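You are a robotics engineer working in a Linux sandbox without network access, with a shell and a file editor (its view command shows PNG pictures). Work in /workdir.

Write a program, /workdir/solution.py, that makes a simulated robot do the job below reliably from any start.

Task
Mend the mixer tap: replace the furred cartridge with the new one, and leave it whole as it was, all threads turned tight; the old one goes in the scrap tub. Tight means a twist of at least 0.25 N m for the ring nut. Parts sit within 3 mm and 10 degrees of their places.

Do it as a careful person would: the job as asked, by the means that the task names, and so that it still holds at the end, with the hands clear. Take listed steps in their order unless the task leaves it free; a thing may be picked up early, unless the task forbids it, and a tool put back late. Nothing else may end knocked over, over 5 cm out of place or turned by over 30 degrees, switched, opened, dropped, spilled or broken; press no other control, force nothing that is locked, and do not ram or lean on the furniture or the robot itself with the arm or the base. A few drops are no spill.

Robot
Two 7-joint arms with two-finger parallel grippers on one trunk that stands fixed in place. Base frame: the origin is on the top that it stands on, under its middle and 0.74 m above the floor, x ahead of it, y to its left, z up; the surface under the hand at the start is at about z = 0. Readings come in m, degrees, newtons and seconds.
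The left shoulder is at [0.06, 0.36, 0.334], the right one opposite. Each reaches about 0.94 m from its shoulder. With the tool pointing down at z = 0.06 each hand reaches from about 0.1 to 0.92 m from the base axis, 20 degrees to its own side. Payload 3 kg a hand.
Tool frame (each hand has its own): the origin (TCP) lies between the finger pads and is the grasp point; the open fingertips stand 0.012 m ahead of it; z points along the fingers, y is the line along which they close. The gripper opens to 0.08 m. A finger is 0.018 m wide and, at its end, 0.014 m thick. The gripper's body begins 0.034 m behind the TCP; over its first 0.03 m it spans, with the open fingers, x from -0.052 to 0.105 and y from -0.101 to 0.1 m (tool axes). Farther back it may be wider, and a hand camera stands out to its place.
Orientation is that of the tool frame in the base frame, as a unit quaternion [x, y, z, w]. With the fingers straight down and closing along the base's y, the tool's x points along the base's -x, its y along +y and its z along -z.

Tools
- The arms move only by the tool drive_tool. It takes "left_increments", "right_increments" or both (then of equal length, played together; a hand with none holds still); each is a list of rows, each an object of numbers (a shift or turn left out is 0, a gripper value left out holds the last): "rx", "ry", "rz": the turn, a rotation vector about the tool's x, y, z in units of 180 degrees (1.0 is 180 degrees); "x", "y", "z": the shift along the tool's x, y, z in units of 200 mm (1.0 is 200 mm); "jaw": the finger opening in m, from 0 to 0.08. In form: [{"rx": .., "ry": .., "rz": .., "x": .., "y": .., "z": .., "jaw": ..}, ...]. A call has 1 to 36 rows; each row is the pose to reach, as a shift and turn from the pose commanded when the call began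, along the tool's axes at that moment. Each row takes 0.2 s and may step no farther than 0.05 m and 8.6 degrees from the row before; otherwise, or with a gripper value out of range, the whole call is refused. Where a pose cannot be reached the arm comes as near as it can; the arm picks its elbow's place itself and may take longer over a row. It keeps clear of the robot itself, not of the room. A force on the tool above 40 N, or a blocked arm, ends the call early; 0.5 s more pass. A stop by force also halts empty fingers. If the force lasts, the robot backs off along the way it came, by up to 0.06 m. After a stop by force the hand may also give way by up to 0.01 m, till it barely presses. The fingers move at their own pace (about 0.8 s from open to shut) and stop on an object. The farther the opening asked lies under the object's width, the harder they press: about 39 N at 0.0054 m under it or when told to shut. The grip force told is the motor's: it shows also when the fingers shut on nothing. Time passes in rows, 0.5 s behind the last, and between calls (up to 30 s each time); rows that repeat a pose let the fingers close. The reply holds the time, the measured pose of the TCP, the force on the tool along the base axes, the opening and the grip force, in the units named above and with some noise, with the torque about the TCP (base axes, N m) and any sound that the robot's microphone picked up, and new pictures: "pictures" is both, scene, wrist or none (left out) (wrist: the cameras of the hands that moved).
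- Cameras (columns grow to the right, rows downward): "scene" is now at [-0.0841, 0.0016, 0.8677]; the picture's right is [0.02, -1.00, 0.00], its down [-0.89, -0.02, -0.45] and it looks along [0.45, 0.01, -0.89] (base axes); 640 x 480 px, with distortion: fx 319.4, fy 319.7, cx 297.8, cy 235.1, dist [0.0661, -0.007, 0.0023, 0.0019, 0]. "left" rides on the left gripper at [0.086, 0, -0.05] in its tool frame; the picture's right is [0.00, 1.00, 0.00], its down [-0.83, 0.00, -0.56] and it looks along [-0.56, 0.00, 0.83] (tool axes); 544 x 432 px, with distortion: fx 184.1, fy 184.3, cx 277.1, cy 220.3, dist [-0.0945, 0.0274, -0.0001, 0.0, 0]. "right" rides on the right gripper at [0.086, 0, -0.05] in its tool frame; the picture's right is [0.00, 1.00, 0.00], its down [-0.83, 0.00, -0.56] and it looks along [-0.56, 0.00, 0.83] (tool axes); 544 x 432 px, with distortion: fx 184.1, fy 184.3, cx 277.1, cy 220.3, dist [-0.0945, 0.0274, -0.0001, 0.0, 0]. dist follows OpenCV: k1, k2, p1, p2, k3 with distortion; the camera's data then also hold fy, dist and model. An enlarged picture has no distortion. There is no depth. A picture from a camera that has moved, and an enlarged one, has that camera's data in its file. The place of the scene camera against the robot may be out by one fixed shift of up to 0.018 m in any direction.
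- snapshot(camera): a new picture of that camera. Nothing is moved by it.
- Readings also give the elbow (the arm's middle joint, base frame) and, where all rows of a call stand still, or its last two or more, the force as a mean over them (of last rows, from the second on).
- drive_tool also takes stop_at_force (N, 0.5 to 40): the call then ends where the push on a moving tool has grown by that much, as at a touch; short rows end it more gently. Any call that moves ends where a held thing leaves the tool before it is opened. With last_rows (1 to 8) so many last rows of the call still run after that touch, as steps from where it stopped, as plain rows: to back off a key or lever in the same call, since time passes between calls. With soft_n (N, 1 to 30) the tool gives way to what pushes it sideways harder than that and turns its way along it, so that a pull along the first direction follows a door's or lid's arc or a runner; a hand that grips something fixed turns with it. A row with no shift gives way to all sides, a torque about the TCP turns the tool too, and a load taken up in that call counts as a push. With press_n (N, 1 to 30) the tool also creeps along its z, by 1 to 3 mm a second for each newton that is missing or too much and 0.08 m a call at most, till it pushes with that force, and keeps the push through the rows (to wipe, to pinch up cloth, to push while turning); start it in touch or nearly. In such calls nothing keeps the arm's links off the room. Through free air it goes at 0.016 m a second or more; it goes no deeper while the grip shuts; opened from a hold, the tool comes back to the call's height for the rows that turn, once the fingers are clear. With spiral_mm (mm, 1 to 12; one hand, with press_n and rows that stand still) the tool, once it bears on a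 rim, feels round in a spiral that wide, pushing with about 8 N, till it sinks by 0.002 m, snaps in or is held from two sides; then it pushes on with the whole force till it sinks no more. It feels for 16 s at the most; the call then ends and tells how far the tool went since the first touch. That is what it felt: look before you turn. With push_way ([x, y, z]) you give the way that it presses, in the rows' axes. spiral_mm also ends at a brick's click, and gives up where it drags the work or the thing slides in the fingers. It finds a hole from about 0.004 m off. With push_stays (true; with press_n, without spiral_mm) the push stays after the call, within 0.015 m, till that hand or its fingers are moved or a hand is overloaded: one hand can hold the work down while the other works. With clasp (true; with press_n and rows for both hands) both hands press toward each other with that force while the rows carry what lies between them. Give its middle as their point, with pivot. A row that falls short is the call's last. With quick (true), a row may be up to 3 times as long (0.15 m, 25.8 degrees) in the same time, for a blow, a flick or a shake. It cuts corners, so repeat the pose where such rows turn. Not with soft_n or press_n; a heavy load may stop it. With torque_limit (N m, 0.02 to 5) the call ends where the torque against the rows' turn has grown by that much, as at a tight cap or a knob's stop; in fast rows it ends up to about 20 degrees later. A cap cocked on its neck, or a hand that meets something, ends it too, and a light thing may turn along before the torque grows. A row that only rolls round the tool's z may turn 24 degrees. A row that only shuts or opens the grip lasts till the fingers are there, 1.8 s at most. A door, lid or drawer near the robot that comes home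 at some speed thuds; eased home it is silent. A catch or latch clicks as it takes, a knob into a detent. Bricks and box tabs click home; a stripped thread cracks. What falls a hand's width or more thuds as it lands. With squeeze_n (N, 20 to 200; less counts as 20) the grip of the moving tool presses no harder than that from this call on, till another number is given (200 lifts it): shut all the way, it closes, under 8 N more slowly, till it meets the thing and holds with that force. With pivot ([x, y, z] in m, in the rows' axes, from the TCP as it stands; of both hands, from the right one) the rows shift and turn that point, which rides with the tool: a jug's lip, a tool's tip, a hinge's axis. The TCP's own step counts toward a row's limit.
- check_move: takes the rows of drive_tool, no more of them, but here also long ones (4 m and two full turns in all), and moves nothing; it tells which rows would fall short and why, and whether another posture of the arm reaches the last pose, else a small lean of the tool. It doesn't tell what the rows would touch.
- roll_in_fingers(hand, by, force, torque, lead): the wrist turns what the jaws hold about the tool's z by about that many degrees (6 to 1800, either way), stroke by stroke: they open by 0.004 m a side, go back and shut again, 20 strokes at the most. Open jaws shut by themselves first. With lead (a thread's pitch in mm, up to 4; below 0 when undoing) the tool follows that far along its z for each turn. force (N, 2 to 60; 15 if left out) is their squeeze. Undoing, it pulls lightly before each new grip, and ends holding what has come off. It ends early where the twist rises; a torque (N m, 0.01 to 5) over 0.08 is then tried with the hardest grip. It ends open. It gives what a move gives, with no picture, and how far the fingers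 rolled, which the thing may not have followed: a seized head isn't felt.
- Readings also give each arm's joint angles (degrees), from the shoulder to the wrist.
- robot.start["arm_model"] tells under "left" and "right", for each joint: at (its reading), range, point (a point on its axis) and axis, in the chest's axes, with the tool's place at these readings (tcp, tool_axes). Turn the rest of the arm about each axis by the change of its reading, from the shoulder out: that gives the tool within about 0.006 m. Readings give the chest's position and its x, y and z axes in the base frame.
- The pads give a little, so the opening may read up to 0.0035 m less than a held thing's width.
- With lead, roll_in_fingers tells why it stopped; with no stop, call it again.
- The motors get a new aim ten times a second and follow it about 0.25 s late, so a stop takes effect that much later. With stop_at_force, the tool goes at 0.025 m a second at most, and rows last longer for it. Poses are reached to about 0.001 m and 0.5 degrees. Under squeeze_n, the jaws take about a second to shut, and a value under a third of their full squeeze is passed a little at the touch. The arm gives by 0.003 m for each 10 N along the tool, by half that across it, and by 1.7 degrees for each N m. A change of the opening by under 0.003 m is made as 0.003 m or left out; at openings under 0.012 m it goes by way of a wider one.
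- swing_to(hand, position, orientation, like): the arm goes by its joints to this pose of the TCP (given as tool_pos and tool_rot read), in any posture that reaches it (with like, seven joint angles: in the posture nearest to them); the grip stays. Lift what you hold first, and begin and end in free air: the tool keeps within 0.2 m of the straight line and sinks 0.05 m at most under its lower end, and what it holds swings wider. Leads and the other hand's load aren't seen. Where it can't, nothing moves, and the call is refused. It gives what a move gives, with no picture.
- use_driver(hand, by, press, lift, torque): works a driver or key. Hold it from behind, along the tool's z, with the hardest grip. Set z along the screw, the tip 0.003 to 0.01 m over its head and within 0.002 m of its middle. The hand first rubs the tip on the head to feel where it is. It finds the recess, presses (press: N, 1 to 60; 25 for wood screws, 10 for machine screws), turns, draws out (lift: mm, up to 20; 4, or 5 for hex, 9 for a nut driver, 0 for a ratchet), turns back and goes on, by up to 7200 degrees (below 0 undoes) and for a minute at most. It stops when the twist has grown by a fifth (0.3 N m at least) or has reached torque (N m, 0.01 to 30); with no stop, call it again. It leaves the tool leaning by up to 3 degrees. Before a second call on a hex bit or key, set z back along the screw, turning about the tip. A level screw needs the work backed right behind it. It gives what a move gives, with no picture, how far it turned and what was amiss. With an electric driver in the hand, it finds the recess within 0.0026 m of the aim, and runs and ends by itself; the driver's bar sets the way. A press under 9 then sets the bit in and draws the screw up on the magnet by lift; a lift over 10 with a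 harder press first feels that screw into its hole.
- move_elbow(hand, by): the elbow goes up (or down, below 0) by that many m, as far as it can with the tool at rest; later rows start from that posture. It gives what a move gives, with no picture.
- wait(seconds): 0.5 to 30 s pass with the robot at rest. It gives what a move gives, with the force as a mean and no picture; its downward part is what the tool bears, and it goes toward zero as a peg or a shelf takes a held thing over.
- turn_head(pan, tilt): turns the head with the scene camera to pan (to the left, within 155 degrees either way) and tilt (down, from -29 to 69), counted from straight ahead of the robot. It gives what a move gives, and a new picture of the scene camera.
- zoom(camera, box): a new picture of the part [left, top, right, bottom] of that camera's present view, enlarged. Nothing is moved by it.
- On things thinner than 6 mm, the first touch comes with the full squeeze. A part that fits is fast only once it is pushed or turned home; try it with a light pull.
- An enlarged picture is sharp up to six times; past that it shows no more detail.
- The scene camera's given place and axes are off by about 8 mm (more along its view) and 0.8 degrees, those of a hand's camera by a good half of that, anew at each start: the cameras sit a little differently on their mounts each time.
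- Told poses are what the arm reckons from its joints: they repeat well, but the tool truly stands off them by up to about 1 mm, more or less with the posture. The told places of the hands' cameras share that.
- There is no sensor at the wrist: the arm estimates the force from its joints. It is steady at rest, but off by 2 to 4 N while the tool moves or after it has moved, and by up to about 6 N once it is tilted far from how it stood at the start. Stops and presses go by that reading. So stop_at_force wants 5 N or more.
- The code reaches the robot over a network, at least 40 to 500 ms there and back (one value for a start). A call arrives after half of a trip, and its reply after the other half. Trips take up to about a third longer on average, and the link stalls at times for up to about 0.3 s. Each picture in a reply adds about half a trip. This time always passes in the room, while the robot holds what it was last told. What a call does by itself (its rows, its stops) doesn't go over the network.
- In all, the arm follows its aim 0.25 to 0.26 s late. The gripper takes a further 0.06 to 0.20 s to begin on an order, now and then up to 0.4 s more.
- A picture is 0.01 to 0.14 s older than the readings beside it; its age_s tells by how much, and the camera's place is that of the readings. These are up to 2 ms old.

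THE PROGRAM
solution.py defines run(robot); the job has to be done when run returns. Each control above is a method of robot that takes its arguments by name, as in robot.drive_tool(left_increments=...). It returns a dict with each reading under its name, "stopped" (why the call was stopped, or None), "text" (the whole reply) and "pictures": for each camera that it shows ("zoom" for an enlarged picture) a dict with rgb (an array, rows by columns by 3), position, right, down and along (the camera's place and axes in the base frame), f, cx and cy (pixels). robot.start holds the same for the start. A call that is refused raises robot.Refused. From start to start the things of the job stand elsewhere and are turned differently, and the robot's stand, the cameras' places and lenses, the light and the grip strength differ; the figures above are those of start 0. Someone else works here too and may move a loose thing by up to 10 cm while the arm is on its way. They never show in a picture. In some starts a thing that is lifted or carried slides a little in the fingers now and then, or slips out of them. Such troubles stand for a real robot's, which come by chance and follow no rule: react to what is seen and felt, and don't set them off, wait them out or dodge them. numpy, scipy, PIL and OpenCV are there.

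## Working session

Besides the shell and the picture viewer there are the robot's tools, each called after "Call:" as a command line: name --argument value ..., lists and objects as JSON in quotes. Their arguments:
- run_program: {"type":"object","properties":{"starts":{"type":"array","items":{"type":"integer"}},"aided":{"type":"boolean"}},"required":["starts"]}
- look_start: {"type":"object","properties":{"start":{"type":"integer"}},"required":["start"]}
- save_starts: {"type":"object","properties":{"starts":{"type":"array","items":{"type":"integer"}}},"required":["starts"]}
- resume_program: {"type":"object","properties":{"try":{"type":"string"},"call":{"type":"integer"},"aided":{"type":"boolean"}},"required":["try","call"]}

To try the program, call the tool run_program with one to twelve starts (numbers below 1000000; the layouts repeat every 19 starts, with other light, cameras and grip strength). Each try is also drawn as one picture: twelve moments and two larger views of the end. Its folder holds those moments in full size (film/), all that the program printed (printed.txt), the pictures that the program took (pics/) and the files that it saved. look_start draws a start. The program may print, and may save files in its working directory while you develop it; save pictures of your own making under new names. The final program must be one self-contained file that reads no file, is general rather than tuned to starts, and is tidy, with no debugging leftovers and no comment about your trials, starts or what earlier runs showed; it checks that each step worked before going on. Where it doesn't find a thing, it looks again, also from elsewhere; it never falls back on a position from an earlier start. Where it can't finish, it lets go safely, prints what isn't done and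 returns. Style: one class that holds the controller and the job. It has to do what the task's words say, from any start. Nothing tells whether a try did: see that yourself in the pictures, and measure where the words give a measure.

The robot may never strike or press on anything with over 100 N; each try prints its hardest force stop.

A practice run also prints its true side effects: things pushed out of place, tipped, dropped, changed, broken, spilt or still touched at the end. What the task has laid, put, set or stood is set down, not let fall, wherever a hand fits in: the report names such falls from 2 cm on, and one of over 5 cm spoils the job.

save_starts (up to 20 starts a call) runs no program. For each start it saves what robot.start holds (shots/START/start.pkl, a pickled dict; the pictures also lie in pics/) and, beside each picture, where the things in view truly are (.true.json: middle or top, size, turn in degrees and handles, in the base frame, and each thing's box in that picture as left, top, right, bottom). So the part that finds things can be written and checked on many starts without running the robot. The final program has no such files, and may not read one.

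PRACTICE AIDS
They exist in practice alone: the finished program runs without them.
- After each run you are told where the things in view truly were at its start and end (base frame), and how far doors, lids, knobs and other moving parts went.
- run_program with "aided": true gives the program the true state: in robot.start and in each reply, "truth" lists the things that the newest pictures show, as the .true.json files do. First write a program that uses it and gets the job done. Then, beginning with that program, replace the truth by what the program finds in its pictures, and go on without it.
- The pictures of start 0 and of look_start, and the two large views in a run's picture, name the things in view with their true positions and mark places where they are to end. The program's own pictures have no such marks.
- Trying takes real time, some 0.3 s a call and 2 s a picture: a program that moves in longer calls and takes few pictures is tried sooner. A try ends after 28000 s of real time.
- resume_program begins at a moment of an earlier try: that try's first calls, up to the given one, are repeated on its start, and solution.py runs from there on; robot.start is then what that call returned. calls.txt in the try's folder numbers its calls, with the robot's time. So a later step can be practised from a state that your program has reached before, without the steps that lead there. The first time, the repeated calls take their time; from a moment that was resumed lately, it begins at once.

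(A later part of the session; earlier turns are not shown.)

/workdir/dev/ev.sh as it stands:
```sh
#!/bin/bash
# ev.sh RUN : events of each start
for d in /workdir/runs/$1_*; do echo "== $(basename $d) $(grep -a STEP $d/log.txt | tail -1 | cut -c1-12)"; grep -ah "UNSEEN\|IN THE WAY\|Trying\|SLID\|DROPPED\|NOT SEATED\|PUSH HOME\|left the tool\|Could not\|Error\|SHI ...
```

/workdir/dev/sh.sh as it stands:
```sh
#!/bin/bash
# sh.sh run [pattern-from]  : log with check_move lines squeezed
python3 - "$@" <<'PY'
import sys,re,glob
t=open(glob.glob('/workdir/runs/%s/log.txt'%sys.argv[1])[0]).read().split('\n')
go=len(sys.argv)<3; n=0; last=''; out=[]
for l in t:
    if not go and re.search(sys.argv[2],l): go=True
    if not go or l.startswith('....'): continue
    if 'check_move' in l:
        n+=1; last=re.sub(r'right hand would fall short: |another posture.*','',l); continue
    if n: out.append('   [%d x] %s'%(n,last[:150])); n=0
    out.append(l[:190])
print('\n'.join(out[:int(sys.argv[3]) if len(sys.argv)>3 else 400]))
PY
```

```bash
cd /workdir; dev/ev.sh 040 150 | awk '{k=$0; if (k==p) n++; else {if (n) print "   (x" n+1 ")"; print; n=0}; p=k}'; dev/sh.sh 040_start211
```

```text
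== 040_start210  894.0 #606 
 121.2 #100   DROPPED ('adapter', 'set_down') [ 0.394  -0.2967  0.0678 25.9025  0.0994]
Trying again: the adapter slipped out of the fingers.
 166.8 #140   SLID 1.3 [0.  0.3 1.3] [0.  1.7 0. ]
 209.5 #177   SLID 1.4 [-6.7  0.1  8.1] [-0.  8. -0.]
Trying again: the dome is no longer where it was.
 920.1 #626   POSTURE True drive_tool [136.5, 27.3, -100.4, 167.1, 58.4, 32.6, -18.0] ['insert']
 924.6 #630   DROPPED ('adapter', 'insert') [ 0.3523 -0.2231  0.1107 -0.9011  0.1085]
Trying again: the adapter slipped out of the fingers.
 942.7 #647   IN THE WAY old cartridge of adapter
 979.1 #677   POSTURE False drive_tool [38.3, -18.6, -68.7, 166.3, -41.1, 27.0, 8.8] ['pick', 'park', 'set_down']
 983.0 #680   POSTURE True drive_tool [103.7, 1.2, -68.1, 161.4, 3.6, 18.3, -51.3] ['pick', 'inspect']
 989.5 #684   POSTURE False drive_tool [69.0, -8.2, -52.2, 169.4, -23.2, 16.8, 94.6] ['pick']
1004.6 #693   SHIFTED tub ((0.308, -0.241, 0.02), 26.0) ((0.303, -0.257, 0.02), 35.0)
1006.3 #695   SHIFTED tub ((0.303, -0.257, 0.02), 35.0) ((0.303, -0.256, 0.031), 35.0)
1007.8 #696   SHIFTED tub ((0.303, -0.256, 0.031), 35.0) ((0.304, -0.256, 0.07), 35.0)
1007.8 #697   SHIFTED tub ((0.304, -0.256, 0.07), 35.0) ((0.303, -0.256, 0.07), 35.0)
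1011.2 #700   SHIFTED tub ((0.303, -0.256, 0.07), 35.0) ((0.194, -0.151, 0.061), 90.0)
1012.2 #702   GRASP UNSEEN
1015.0 #703   SHIFTED tub ((0.194, -0.151, 0.061), 90.0) ((0.194, -0.151, 0.022), 90.0)
1016.5 #704   SHIFTED tub ((0.194, -0.151, 0.022), 90.0) ((0.194, -0.152, 0.02), 90.0)
1021.9 #708   POSTURE True drive_tool [102.1, 1.7, -46.2, 160.5, 4.0, 18.4, 20.6] ['park', 'inspect']
1025.2 #712   POSTURE False drive_tool [94.7, -11.3, -41.6, 173.7, -28.1, 16.4, 49.3] ['park', 'inspect']
1032.7 #717   POSTURE True drive_tool [105.0, 2.1, -49.2, 160.4, 5.1, 18.4, 19.6] ['pick', 'inspect']
1036.0 #721   POSTURE False drive_tool [97.4, -11.6, -45.3, 173.4, -30.3, 16.7, 50.5] ['pick', 'inspect']
1048.0 #726   POSTURE True drive_tool [126.4, -16.9, -89.6, 150.1, -31.4, 34.1, -127.5] ['pick']
Trying again: the adapter is no longer where it was.
1061.4 #734   POSTURE False drive_tool [88.4, -33.4, -6.4, 161.8, -25.3, 61.9, -53.1] []
1080.2 #750   POSTURE True drive_tool [112.4, 10.7, -51.0, 134.5, 13.1, 39.7, -90.0] ['inspect']
1096.4 #765   POSTURE False move_elbow [92.2, -18.3, -35.9, 172.6, -26.1, 24.7, -56.8] ['inspect']
Trying again: the fingers cannot get at the adapter.
   (x6)
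Could not fit the adapter: the fingers cannot get at the adapter. Not done: fit the adapter, fit the handle, draw the hand clear.
== 040_start211    6.3 #3 ST
Could not measure the tap: it did not come right. Not done: measure the tap, find the new cartridge, take off the handle, take off the adapter, take o
== 040_start212 1232.7 #740 
 210.8 #142   DROPPED ('dome', 'set_down') [ 0.58   -0.245   0.0698 59.8859  0.229 ]
Trying again: the dome slipped out of the fingers.
 387.3 #229       drive_tool stopped in row 4 : the held thing left the tool; the commanded pose is now the measured one z 0.1656 F [-2.5, -1.4, 1.8] 
Trying again: the nut slipped out of the fingers.
 532.6 #320   SHIFTED tub ((0.369, -0.174, 0.02), -167.0) ((0.37, -0.18, 0.02), -167.0)
 534.6 #321   DROPPED ('new cartridge', 'insert') [ 0.3547  0.1502  0.2048 74.3432 -0.0384]
Trying again: the new cartridge slipped out of the fingers.
Trying again: the fingers did not close on the new cartridge.
 614.0 #375   SHIFTED tub ((0.37, -0.18, 0.02), -167.0) ((0.376, -0.199, 0.02), -167.0)
 629.0 #386   SLID 12.6 [ 6.  -1.5  8.3] [11.  -2.4 11.2]
 643.9 #394   SLID 3.5 [ 0.3 -0.9 -0.1] [-13.1   1.  -17. ]
Trying again: the dome is no longer where it was.
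1034.1 #611   SLID 1.2 [-0.   0.   1.2] [ 0. -0. -0.]
== 040_start213  817.4 #487 
 185.7 #133   POSTURE True drive_tool [-48.8, -12.8, 109.5, 141.1, 20.6, 36.3, 44.3] ['pick']
 191.9 #138   POSTURE False drive_tool [-24.1, -3.6, 83.5, 140.5, 5.5, 39.9, 55.0] ['pick']
Trying again: the arm was stopped on its way: stopped in row 18 (right hand): the arm was blocked (arm near the robot's body); the commanded pose is n
 229.4 #160   POSTURE True drive_tool [-52.5, -19.0, 114.4, 140.4, 30.6, 35.4, 37.7] ['pick']
 235.6 #164   POSTURE False drive_tool [-21.3, -11.4, 80.8, 139.6, 16.4, 43.5, 47.6] ['pick']
 259.8 #177   POSTURE True drive_tool [-42.7, -9.5, 102.8, 140.8, 15.2, 38.0, 48.4] ['pick']
 429.9 #265   POSTURE False drive_tool [-30.6, -46.1, 86.1, 135.7, 54.1, 62.7, 20.9] ['pick']
 540.2 #342   SLID 1.2 [0.4 0.1 1.5] [-0.   0.6  3.9]
 605.5 #385   SHIFTED tub ((0.318, -0.135, 0.02), -79.0) ((0.319, -0.137, 0.02), -79.0)
 607.5 #386   DROPPED ('nut', 'insert') [ 0.332  -0.0297  0.2008  4.739   0.3704]
Trying again: the nut slipped out of the fingers.
 851.0 #508   SHIFTED tub ((0.319, -0.137, 0.02), -79.0) ((0.319, -0.137, 0.02), -80.0)
 852.8 #509   DROPPED ('dome', 'insert') [ 0.3371 -0.0236  0.2115 16.7512 -0.0956]
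Trying again: the dome slipped out of the fingers.
Trying again: the fingers cannot get at the dome.
   (x7)
Could not fit the dome: the fingers cannot get at the dome. Not done: fit the dome, fit the ring, fit the adapter, fit the handle, draw the hand clear
== 040_start214 1021.1 #657 
 366.9 #226   DROPPED ('nut', 'set_down') [ 0.3823 -0.0343  0.1062 69.4273  0.1394]
Trying again: the nut slipped out of the fingers.
 414.6 #262   DROPPED ('old cartridge', 'set_down') [ 0.2894 -0.0035  0.1108 30.7808 -0.0003]
Trying again: the old cartridge slipped out of the fingers.
 475.5 #308   POSTURE True drive_tool [-70.6, -3.9, 128.0, 172.6, 31.4, 5.7, -23.7] ['set_down']
 480.5 #310   POSTURE False drive_tool [-10.1, -41.7, 77.5, 170.0, 67.4, 44.6, -46.2] ['set_down']
 484.8 #314   POSTURE True drive_tool [-70.9, -46.6, 111.1, 115.3, 53.2, 58.3, -33.7] ['pick', 'inspect']
== 040_start215  459.6 #302 
 387.1 #250   SHIFTED tub ((0.409, -0.103, 0.02), -74.0) ((0.406, -0.104, 0.02), -73.0)
 388.8 #251   DROPPED ('old cartridge', 'set_down') [ 0.4106 -0.1068  0.11   35.8311  0.0011]
Trying again: the old cartridge slipped out of the fingers.
 490.1 #325   SHIFTED tub ((0.406, -0.104, 0.02), -73.0) ((0.405, -0.104, 0.02), -73.0)
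 491.8 #326   DROPPED ('nut', 'insert') [ 0.4114  0.0042  0.159   0.2683 -0.0714]
Trying again: the nut slipped out of the fingers.
 524.4 #351   SHIFTED tub ((0.405, -0.104, 0.02), -73.0) ((0.405, -0.105, 0.02), -72.0)
 526.4 #352   SHIFTED tub ((0.405, -0.105, 0.02), -72.0) ((0.403, -0.107, 0.02), -71.0)
 528.3 #353   SHIFTED tub ((0.403, -0.107, 0.02), -71.0) ((0.399, -0.109, 0.02), -69.0)
 529.8 #354   SHIFTED tub ((0.399, -0.109, 0.02), -69.0) ((0.399, -0.11, 0.02), -69.0)
Trying again: the fingers met something over the nut.
 532.4 #356   SHIFTED tub ((0.399, -0.11, 0.02), -69.0) ((0.398, -0.11, 0.02), -69.0)
 559.2 #374   SHIFTED leaflet ((0.638, 0.114, 0.133), -91.0) ((0.639, 0.114, 0.133), -91.0)
Trying again: the fingers did not close on the nut.
 583.4 #390   SHIFTED tub ((0.398, -0.11, 0.02), -69.0) ((0.398, -0.112, 0.02), -69.0)
 599.5 #404   SLID 0.7 [-0.4  0.  -0.6] [-0.  -4.7  0. ]
Trying again: the nut does not turn tight.
1046.2 #608   SLID 5.2 [ 0.2  0.1 -5.3] [ 0.   1.6 -0. ]
1054.0 #613   SLID 0.5 [-0.2  0.  -0.5] [ 0.  -1.4  0. ]
Trying again: the nut does not turn tight.
1455.1 #794   SLID 5.7 [ 0.   0.1 -5.7] [0.  0.2 0. ]
Trying again: the nut does not turn tight.
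1884.1 #988   SLID 6.7 [ 0.   0.1 -6.8] [-0.  0. -0.]
Trying again: the nut does not go onto its seat.
   (x2)
Could not fit the nut: the nut does not go onto its seat. Not done: fit the nut, fit the dome, fit the ring, fit the adapter, fit the handle, draw the
== 040_start216  987.5 #684 
  82.8 #74   DROPPED ('handle', 'set_down') [ 0.3549  0.109   0.1983  0.1201 -0.1019]
Trying again: the handle slipped out of the fingers.
 133.0 #104   DROPPED ('adapter', 'set_down') [0.355  0.0235 0.0838 0.3258 0.0978]
Trying again: the adapter slipped out of the fingers.
 170.9 #134   IN THE WAY new cartridge of adapter
 191.5 #151       drive_tool stopped in row 6 : the held thing left the tool; the commanded pose is now the measured one z 0.1029 F [-0.8, -1.1, 0.8] 
Trying again: the new cartridge slipped out of the fingers.
 205.7 #159   POSTURE True drive_tool [116.5, 25.8, -34.4, 143.0, 66.0, -9.7, -15.1] ['pick']
 209.0 #162   POSTURE False drive_tool [94.9, 31.8, -14.5, 142.7, 47.2, -20.1, 1.1] ['pick']
 228.1 #179   SLID 1.5 [-4.8 -0.3  2.8] [-0.  -7.6 -0. ]
 439.7 #306   SLID 1.5 [ 0.  -0.   1.6] [-0.   0.1 -0. ]
 517.8 #364   GRASP UNSEEN
 922.9 #632   SLID 4.9 [ 0.1  0.  -1.8] [ -0.1   0.4 -10.1]
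 925.7 #636   SLID 0.8 [-0. -0.  0.] [ 0.  -0.   0.1]
 928.4 #640   SLID 0.8 [0. 0. 0.] [-0.  0. -0.]
 934.5 #645   SLID 0.7 [-0.  0. -0.] [ 0.  -0.   0.3]
== 040_start217  216.8 #139 
 375.4 #211   DROPPED ('nut', 'set_down') [ 0.5105 -0.1454  0.1371 78.4503  0.125 ]
Trying again: the nut slipped out of the fingers.
 401.4 #228   POSTURE True drive_tool [105.4, 35.8, -64.3, 141.3, 4.2, 22.1, 87.2] ['pick']
 403.1 #229   POSTURE False move_elbow [87.2, 22.5, -50.9, 139.7, -31.0, 25.6, 112.1] ['pick']
 435.3 #254   SLID 1.3 [-0.4  0.   1.8] [ 0.   3.7 -0. ]
 491.7 #293   SLID 1.1 [ 0.3 -0.6  0.4] [-0.  -2.3 -0. ]
 554.8 #338   SLID 1.7 [-0.4  0.7  1.8] [ 0.   3.3 -0. ]
 686.9 #434   SLID 1.6 [-0.4 -0.5  1.9] [-0.   3.4 -0. ]
 744.5 #472   SLID 1.1 [ 0.3 -0.2  0.4] [-0.  -2.6 -0. ]
1016.0 #666   SLID 1.8 [-0.4  0.7  2. ] [ 0.   3.8 -0. ]
1092.5 #717   POSTURE True drive_tool [-102.2, -70.8, 113.1, 141.2, 34.2, 73.7, -65.4] ['park', 'set_down']
1097.4 #721   SLID 1.9 [-0.5 -1.   2. ] [-0.   4.1 -0. ]
1130.8 #744   POSTURE False drive_tool [-92.8, 9.6, 64.4, 156.4, -23.6, 21.3, -38.7] ['park', 'inspect']
1295.9 #852   SLID 1.5 [-0.3 -0.5  1.7] [0. 3. 0.]
1338.5 #880   POSTURE True drive_tool [100.9, 61.0, -78.0, 169.2, 65.8, 38.4, 58.8] ['pick']
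1340.3 #881   POSTURE False move_elbow [98.8, 36.7, -89.7, 173.8, 25.6, 19.7, 85.2] ['pick']
1365.3 #899   SLID 1.5 [-0.4 -0.5  1.8] [-0.   3.2 -0. ]
Could not take off the nut: the nut slipped out of the fingers. Not done: take off the nut, scrap the old cartridge, fit the new cartridge, fit the nu
== 040_start218  444.7 #256 
 531.5 #310   DROPPED ('new cartridge', 'insert') [ 0.355   0.0998  0.2047  0.0212 -0.1341]
Trying again: the new cartridge slipped out of the fingers.
Trying again: the new cartridge is nowhere to be seen.
   (x4)
 920.4 #600   POSTURE True drive_tool [104.2, -1.8, -48.8, 121.5, -10.8, 59.9, -86.3] []
 922.7 #601   POSTURE False drive_tool [93.7, 40.1, -39.8, 71.5, 5.0, 76.9, -87.2] []
Trying again: the new cartridge is nowhere to be seen.
   (x3)
Could not fit the new cartridge: the new cartridge is nowhere to be seen. Not done: fit the new cartridge, fit the nut, fit the dome, fit the ring, fi
== 040_start219 1509.3 #854 
 111.3 #76   DROPPED ('handle', 'set_down') [0.3819 0.0131 0.1983 0.0987 0.1528]
Trying again: the handle slipped out of the fingers.
 191.8 #118   SLID 3.2 [-1.1 -0.4  1.7] [-5.3  4.2 -8.4]
 197.5 #123   SLID 6.0 [-6.6 -0.8  9.2] [ -9.4   1.4 -12.5]
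 203.3 #128   SLID 0.5 [-0.2 -0.5 -0.4] [-1.3  0.6 -1.7]
 307.7 #180   SLID 5.6 [-7.1  0.4  8.9] [ 8.3 11.1 13. ]
 313.4 #185   SLID 2.2 [ 1.7 -1.1 -1.3] [ 0.7 -7.9 -1.2]
 319.1 #190   SLID 1.7 [-0.3 -0.1  0.7] [3.3 1.2 5. ]
1197.8 #646   DROPPED ('ring', 'insert') [  0.3697   0.0028   0.1752 -14.7853  -0.0358]
Trying again: the ring slipped out of the fingers.
== 040_start220  475.1 #314 
  88.1 #73   DROPPED ('handle', 'set_down') [ 0.4106 -0.0806  0.1084  0.3489  0.0003]
Trying again: the handle slipped out of the fingers.
 145.8 #95   IN THE WAY new cartridge of handle
 225.5 #153   SLID 0.6 [-0.1 -0.3  0.1] [-0.   0.5  1.4]
 262.7 #183   SLID 0.5 [-0.2  0.1  0.4] [0.4 0.8 1.4]
 375.8 #239   POSTURE True drive_tool [-56.3, -22.4, 111.2, 124.6, 27.6, 50.7, 37.6] ['pick']
 639.3 #404   DROPPED ('nut', 'set_down') [  0.3026   0.0427   0.1983 117.5943   0.146 ]
Trying again: the nut slipped out of the fingers.
 664.6 #427   POSTURE False drive_tool [49.2, 54.5, 56.0, 54.0, -54.2, 104.8, -37.0] []
 674.5 #437   POSTURE True drive_tool [-71.4, 60.6, 135.7, 155.4, -47.9, 96.7, -28.4] []
Trying again: the nut is nowhere to be seen.
 717.3 #475   POSTURE False drive_tool [50.8, 51.9, 50.6, 55.0, -49.7, 102.9, -37.8] []
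 726.9 #485   POSTURE True drive_tool [-75.9, 58.0, 138.6, 156.1, -45.8, 93.6, -31.3] []
Trying again: the nut is nowhere to be seen.
 767.9 #524   POSTURE False drive_tool [50.1, 51.8, 51.2, 55.8, -49.8, 102.4, -37.7] []
 777.5 #534   POSTURE True drive_tool [-76.3, 57.8, 138.5, 156.1, -45.5, 93.4, -31.8] []
Trying again: the nut is nowhere to be seen.
 818.8 #573   POSTURE False drive_tool [49.4, 54.7, 56.5, 53.5, -54.6, 105.0, -36.9] []
 828.6 #583   POSTURE True drive_tool [-72.9, 59.5, 136.6, 155.6, -47.2, 95.3, -29.6] []
Trying again: the nut is nowhere to be seen.
 872.0 #622   POSTURE False drive_tool [49.4, 54.4, 55.7, 53.9, -54.1, 104.5, -36.9] []
 881.6 #632   POSTURE True drive_tool [-72.6, 59.8, 136.4, 155.7, -47.3, 95.4, -29.0] []
Trying again: the nut is nowhere to be seen.
 924.2 #672   POSTURE False drive_tool [48.8, 55.8, 58.7, 53.3, -56.7, 105.8, -36.8] []
Trying again: the nut is nowhere to be seen.
   (x2)
Could not take off the nut: the nut is nowhere to be seen. Not done: take off the nut, scrap the old cartridge, fit the new cartridge, fit the nut, fi
== 040_start221   89.2 #81 S
 113.8 #104   DROPPED ('adapter', 'set_down') [ 0.3342 -0.015   0.1242 -0.5938  0.104 ]
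Trying again: the adapter slipped out of the fingers.
Trying again: the fingers cannot get at the adapter.
   (x7)
Could not take off the adapter: the fingers cannot get at the adapter. Not done: take off the adapter, take off the ring, take off the dome, take off 
   0.0 #0 STEP survey
   6.3 #3 STEP calibrate
   6.3 #4   tap [0.245 0.195 0.   ] yaw 3.00 mount [0. 0. 0.] [0. 0. 0.] leaflet [0.468 0.264] 10 tub [ 0.168 -0.171] False
   6.3 #5   tap [0.245 0.195 0.   ] yaw 3.00 mount [0. 0. 0.] [0. 0. 0.] leaflet [0.468 0.264] 10 tub [ 0.168 -0.171] False
   6.3 #6   tap [0.245 0.195 0.   ] yaw 3.00 mount [0. 0. 0.] [0. 0. 0.] leaflet [0.468 0.264] 10 tub [ 0.168 -0.171] False
   6.3 #7   tap [0.245 0.195 0.   ] yaw 3.00 mount [0. 0. 0.] [0. 0. 0.] leaflet [0.468 0.264] 10 tub [ 0.168 -0.171] False
   6.3 #8   tap [0.245 0.195 0.   ] yaw 3.00 mount [0. 0. 0.] [0. 0. 0.] leaflet [0.468 0.264] 10 tub [ 0.168 -0.171] False
   6.3 #9   tap [0.245 0.195 0.   ] yaw 3.00 mount [0. 0. 0.] [0. 0. 0.] leaflet [0.468 0.264] 10 tub [ 0.168 -0.171] False
   6.3 #10   tap [0.245 0.195 0.   ] yaw 3.00 mount [0. 0. 0.] [0. 0. 0.] leaflet [0.468 0.264] 10 tub [ 0.168 -0.171] False
   6.3 #11   tap [0.245 0.195 0.   ] yaw 3.00 mount [0. 0. 0.] [0. 0. 0.] leaflet [0.468 0.264] 10 tub [ 0.168 -0.171] False
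   6.3 #12   tap [0.245 0.195 0.   ] yaw 3.00 mount [0. 0. 0.] [0. 0. 0.] leaflet [0.468 0.264] 10 tub [ 0.168 -0.171] False
   6.3 #13   tap [0.245 0.195 0.   ] yaw 3.00 mount [0. 0. 0.] [0. 0. 0.] leaflet [0.468 0.264] 10 tub [ 0.168 -0.171] False
   6.3 #14   tap [0.245 0.195 0.   ] yaw 3.00 mount [0. 0. 0.] [0. 0. 0.] leaflet [0.468 0.264] 10 tub [ 0.168 -0.171] False
   6.3 #15   tap [0.245 0.195 0.   ] yaw 3.00 mount [0. 0. 0.] [0. 0. 0.] leaflet [0.468 0.264] 10 tub [ 0.168 -0.171] False
   6.3 #16   tap [0.245 0.195 0.   ] yaw 3.00 mount [0. 0. 0.] [0. 0. 0.] leaflet [0.468 0.264] 10 tub [ 0.168 -0.171] False
   6.3 #17   tap [0.245 0.195 0.   ] yaw 3.00 mount [0. 0. 0.] [0. 0. 0.] leaflet [0.468 0.264] 10 tub [ 0.168 -0.171] False
   6.3 #18   tap [0.245 0.195 0.   ] yaw 3.00 mount [0. 0. 0.] [0. 0. 0.] leaflet [0.468 0.264] 10 tub [ 0.168 -0.171] False
   6.3 #19   tap [0.245 0.195 0.   ] yaw 3.00 mount [0. 0. 0.] [0. 0. 0.] leaflet [0.468 0.264] 10 tub [ 0.168 -0.171] False
Could not measure the tap: it did not come right. Not done: measure the tap, find the new cartridge, take off the handle, take off the adapter, take off the ring, take off the dome, take off
real 48 s cpu 11 s
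```

View /workdir/runs/040_start211/film.png

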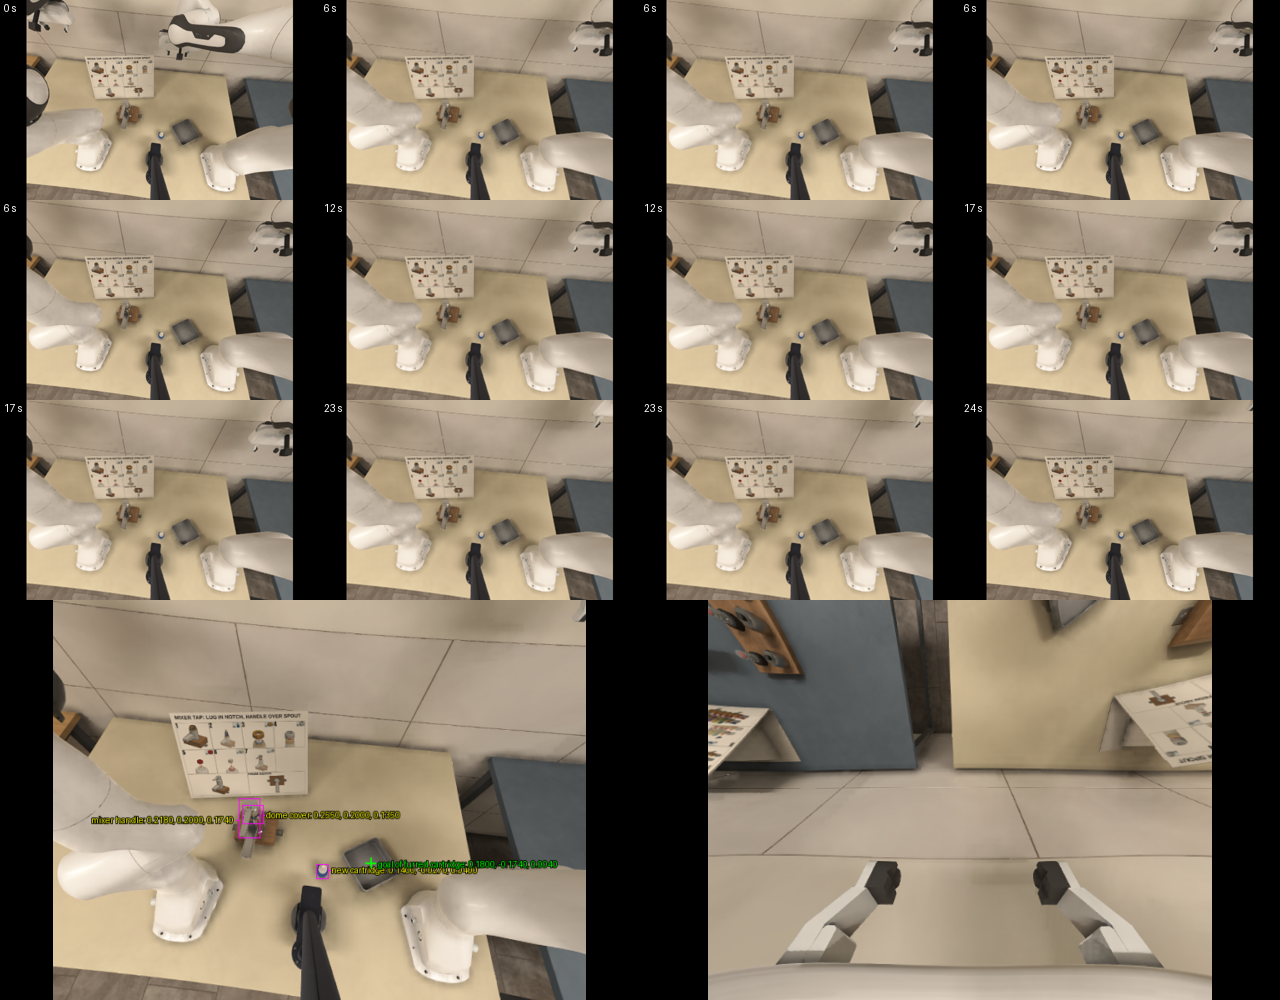

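```bash
cd /workdir; grep -a "left the tool" runs/0*/log.txt | cut -c1-190 | sed 's/drive_tool stopped in//; s/the commanded pose is now the measured one//'; echo; dev/sh.sh 040_start221 'DROPPED' 22; echo; dev/sh.sh 040_start213 'STEP take_off dome' 22;  dev/sh.sh 040_start213 "DROPPED \('dome" 22
```

```text
runs/036_start8/log.txt: 188.6 #146       drive_tool heard: thud | stopped in row 9 : the held thing left the tool;  z 0.1489 F [-1.7, 0.4, -1.6] w 
runs/039_start201/log.txt: 161.6 #99        row 19 : the held thing left the tool;  z 0.061 F [0.1, 2.4, 1.4] w 0.0
runs/039_start201/log.txt: 477.9 #251        row 4 : the held thing left the tool;  z 0.167 F [0.7, 3.1, 3.1] w 0.0088
runs/039_start202/log.txt: 152.0 #117        row 21 : the held thing left the tool;  z 0.0592 F [0.9, -0.2, -0.4] w 0.0
runs/040_start212/log.txt: 387.3 #229        row 4 : the held thing left the tool;  z 0.1656 F [-2.5, -1.4, 1.8] w 0.009
runs/040_start216/log.txt: 191.5 #151        row 6 : the held thing left the tool;  z 0.1029 F [-0.8, -1.1, 0.8] w 0.0

 113.8 #104   DROPPED ('adapter', 'set_down') [ 0.3342 -0.015   0.1242 -0.5938  0.104 ]
Trying again: the adapter slipped out of the fingers.
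 120.3 #112   sift adapter [[0.275, -0.01], [0.47, -0.045], [0.465, -0.085], [0.46, -0.13]] [0.57 0.65] -> [([0.489, -0.048, 0.016], 180), ([0.277, -0.01, 0.016], 180)]
 127.7 #116   inspect adapter [ 0.4892 -0.0483  0.    ] [0.53] q 0.53 at [ 0.4825 -0.061   0.016 ] yaw 79.7 tilt 180.0 | err [204.5 -50.    0. ] yaw 4 tilt 90
 132.2 #120   inspect adapter [ 0.4825 -0.061   0.    ] [0.51] q 0.74 at [ 0.4889 -0.0441 -0.0014] yaw 90.3 tilt 148.2 | err [206.7 -32.7 -16.2] yaw 14 tilt 90
 132.2 #120   options adapter 0 []
Trying again: the fingers cannot get at the adapter.
 138.9 #125   inspect adapter [ 0.4847 -0.0437  0.    ] [] q 0.75 at [ 0.4886 -0.047  -0.0014] yaw 87.2 tilt 148.2 | err [206.5 -35.4 -16.2] yaw 11 tilt 90
 138.9 #125   options adapter 0 []
Trying again: the fingers cannot get at the adapter.
 143.3 #130   inspect adapter [ 0.4845 -0.0464  0.    ] [] q 0.76 at [ 0.4883 -0.0465 -0.0014] yaw 87.3 tilt 148.2 | err [206.2 -34.9 -16.2] yaw 11 tilt 90
 143.3 #130   options adapter 0 []
Trying again: the fingers cannot get at the adapter.
 147.6 #135   inspect adapter [ 0.4842 -0.0459  0.    ] [] q 0.76 at [ 0.488  -0.0467 -0.0014] yaw 85.1 tilt 148.2 | err [205.9 -34.9 -16.2] yaw 9 tilt 90
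 147.6 #135   options adapter 0 []
Trying again: the fingers cannot get at the adapter.
 151.9 #140   inspect adapter [ 0.4839 -0.0459  0.    ] [] q 0.77 at [ 0.4883 -0.0468 -0.0014] yaw 85.2 tilt 148.2 | err [206.1 -35.  -16.2] yaw 9 tilt 90
 151.9 #140   options adapter 0 []
Trying again: the fingers cannot get at the adapter.
 156.2 #145   inspect adapter [ 0.4841 -0.046   0.    ] [] q 0.75 at [ 0.488  -0.0466 -0.0014] yaw 85.6 tilt 148.2 | err [205.9 -34.8 -16.2] yaw 10 tilt 90
 156.2 #145   options adapter 0 []
Trying again: the fingers cannot get at the adapter.

 215.1 #152 STEP take_off dome
 215.1 #152   options dome 152 [[17.0, 0.0, 0.0, 0.08], [22.0, -15.0, 0.0, 0.08], [22.0, 15.0, 0.0, 0.08]]
 215.1 #153   grasp dome [0.     0.     0.0798] [ 0.3049  0.0498  0.192   0.0293 -0.    ]
 225.1 #158   look dome q 0.61 at [0.3053 0.0498 0.118 ] yaw 0.0 tilt 0.0 | err [ 0.3 -0.2  0. ] yaw 0 tilt 0
 229.4 #160   POSTURE True drive_tool [-52.5, -19.0, 114.4, 140.4, 30.6, 35.4, 37.7] ['pick']
 231.5 #162   hold dome q 0.61 seen-grasp [ 0.1 -0.2 -0.2] pitch 0.3  err [-0.1  0.   0. ] yaw 0 tilt 0
 233.6 #163       drive_tool heard: pop z 0.155 F [-0.5, 1.7, -0.5] w 0.0549
 235.6 #164   POSTURE False drive_tool [-21.3, -11.4, 80.8, 139.6, 16.4, 43.5, 47.6] ['pick']
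 243.6 #169   hold dome q 0.74 seen-grasp [ 0.1 -0.2  0.3] pitch 0.5  err [ 0.1 -0.3  0.2] yaw -4 tilt 0
 248.9 #171       drive_tool stopped in row 8 : force z 0.0253 F [0.3, 0.3, 0.6] w 0.0546
 248.9 #171   descend True over 0.2 side [-1.4 -1.1] [ 0.49   -0.365   0.0251 89.6562 -0.1146]
 252.5 #174   look dome q 0.71 at [ 0.4883 -0.3664  0.    ] yaw 89.7 tilt 0.2 | err [-0.7 -0.4 -0. ] yaw -4 tilt 0
 252.5 #174 STEP take_off nut
 252.5 #174   options nut 152 [[7.25, 0.0, 0.0, 0.073], [12.25, -15.0, 0.0, 0.072], [12.25, 15.0, 0.0, 0.072]]
 252.5 #175   grasp nut [0.     0.     0.0726] [ 0.3049  0.0498  0.1818  0.0293 -0.    ]
 259.8 #177   POSTURE True drive_tool [-42.7, -9.5, 102.8, 140.8, 15.2, 38.0, 48.4] ['pick']
 259.8 #178   look nut q 0.66 at [0.3049 0.0498 0.1268] yaw 0.0 tilt 0.0 | err [-0.1 -0.2  0. ] yaw 0 tilt 0
 400.4 #249   hold nut q 0.67 seen-grasp [-0.4 -0.1 -0. ] pitch 0.0  err [ 0.3 -0.2 -0. ] yaw 38 tilt 0
 414.9 #258   hold nut q 0.77 seen-grasp [-0.7 -0.2  0.1] pitch 0.0  err [-0.3 -0.7 -0.2] yaw 39 tilt 0
 420.6 #260       drive_tool stopped in row 9 : force z 0.015 F [-0.4, 1.4, 1.1] w 0.0477
 420.6 #260   descend True over -0.0 side [0.7 0.1] [ 0.475  -0.455   0.015  29.6562  0.1146]
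 423.8 #263   look nut q 0.88 at [ 0.4763 -0.454   0.    ] yaw 29.9 tilt 0.1 | err [0.3 0.  0.2] yaw 39 tilt 0
 852.8 #509   DROPPED ('dome', 'insert') [ 0.3371 -0.0236  0.2115 16.7512 -0.0956]
Trying again: the dome slipped out of the fingers.
 860.0 #519   sift dome [[0.395, 0.055], [0.42, -0.04], [0.415, -0.145], [0.42, -0.215]] [0.65 0.53 0.41 0.22] -> [([0.388, 0.044, 0.034], 180), ([0.446, -0.036, 0.028], 90), ([0.412, -0.142
 875.7 #529   inspect dome [0.3883 0.0438 0.    ] [0.78 0.69] q 0.69 at [0.3889 0.0421 0.034 ] yaw -0.0 tilt 180.0
 880.0 #533   inspect dome [0.3889 0.0421 0.    ] [] q 0.77 at [0.3886 0.042  0.034 ] yaw -0.0 tilt 180.0
 880.0 #533   options dome 0 []
Trying again: the fingers cannot get at the dome.
 885.7 #538   inspect dome [0.3886 0.042  0.    ] [] q 0.77 at [0.3887 0.0421 0.034 ] yaw -0.0 tilt 180.0
 885.7 #538   options dome 0 []
Trying again: the fingers cannot get at the dome.
 891.7 #543   inspect dome [0.3887 0.0421 0.    ] [] q 0.76 at [0.3889 0.0421 0.034 ] yaw -0.0 tilt 180.0
 891.7 #543   options dome 0 []
Trying again: the fingers cannot get at the dome.
 897.6 #548   inspect dome [0.3889 0.0421 0.    ] [] q 0.78 at [0.3888 0.0422 0.034 ] yaw -0.0 tilt 180.0
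 897.6 #548   options dome 0 []
Trying again: the fingers cannot get at the dome.
 903.6 #553   inspect dome [0.3888 0.0422 0.    ] [] q 0.77 at [0.3885 0.0422 0.034 ] yaw -0.0 tilt 180.0
 903.6 #553   options dome 0 []
Trying again: the fingers cannot get at the dome.
 909.6 #558   inspect dome [0.3885 0.0422 0.    ] [] q 0.76 at [0.3889 0.0421 0.034 ] yaw -0.0 tilt 180.0
 909.6 #558   options dome 0 []
Trying again: the fingers cannot get at the dome.
```

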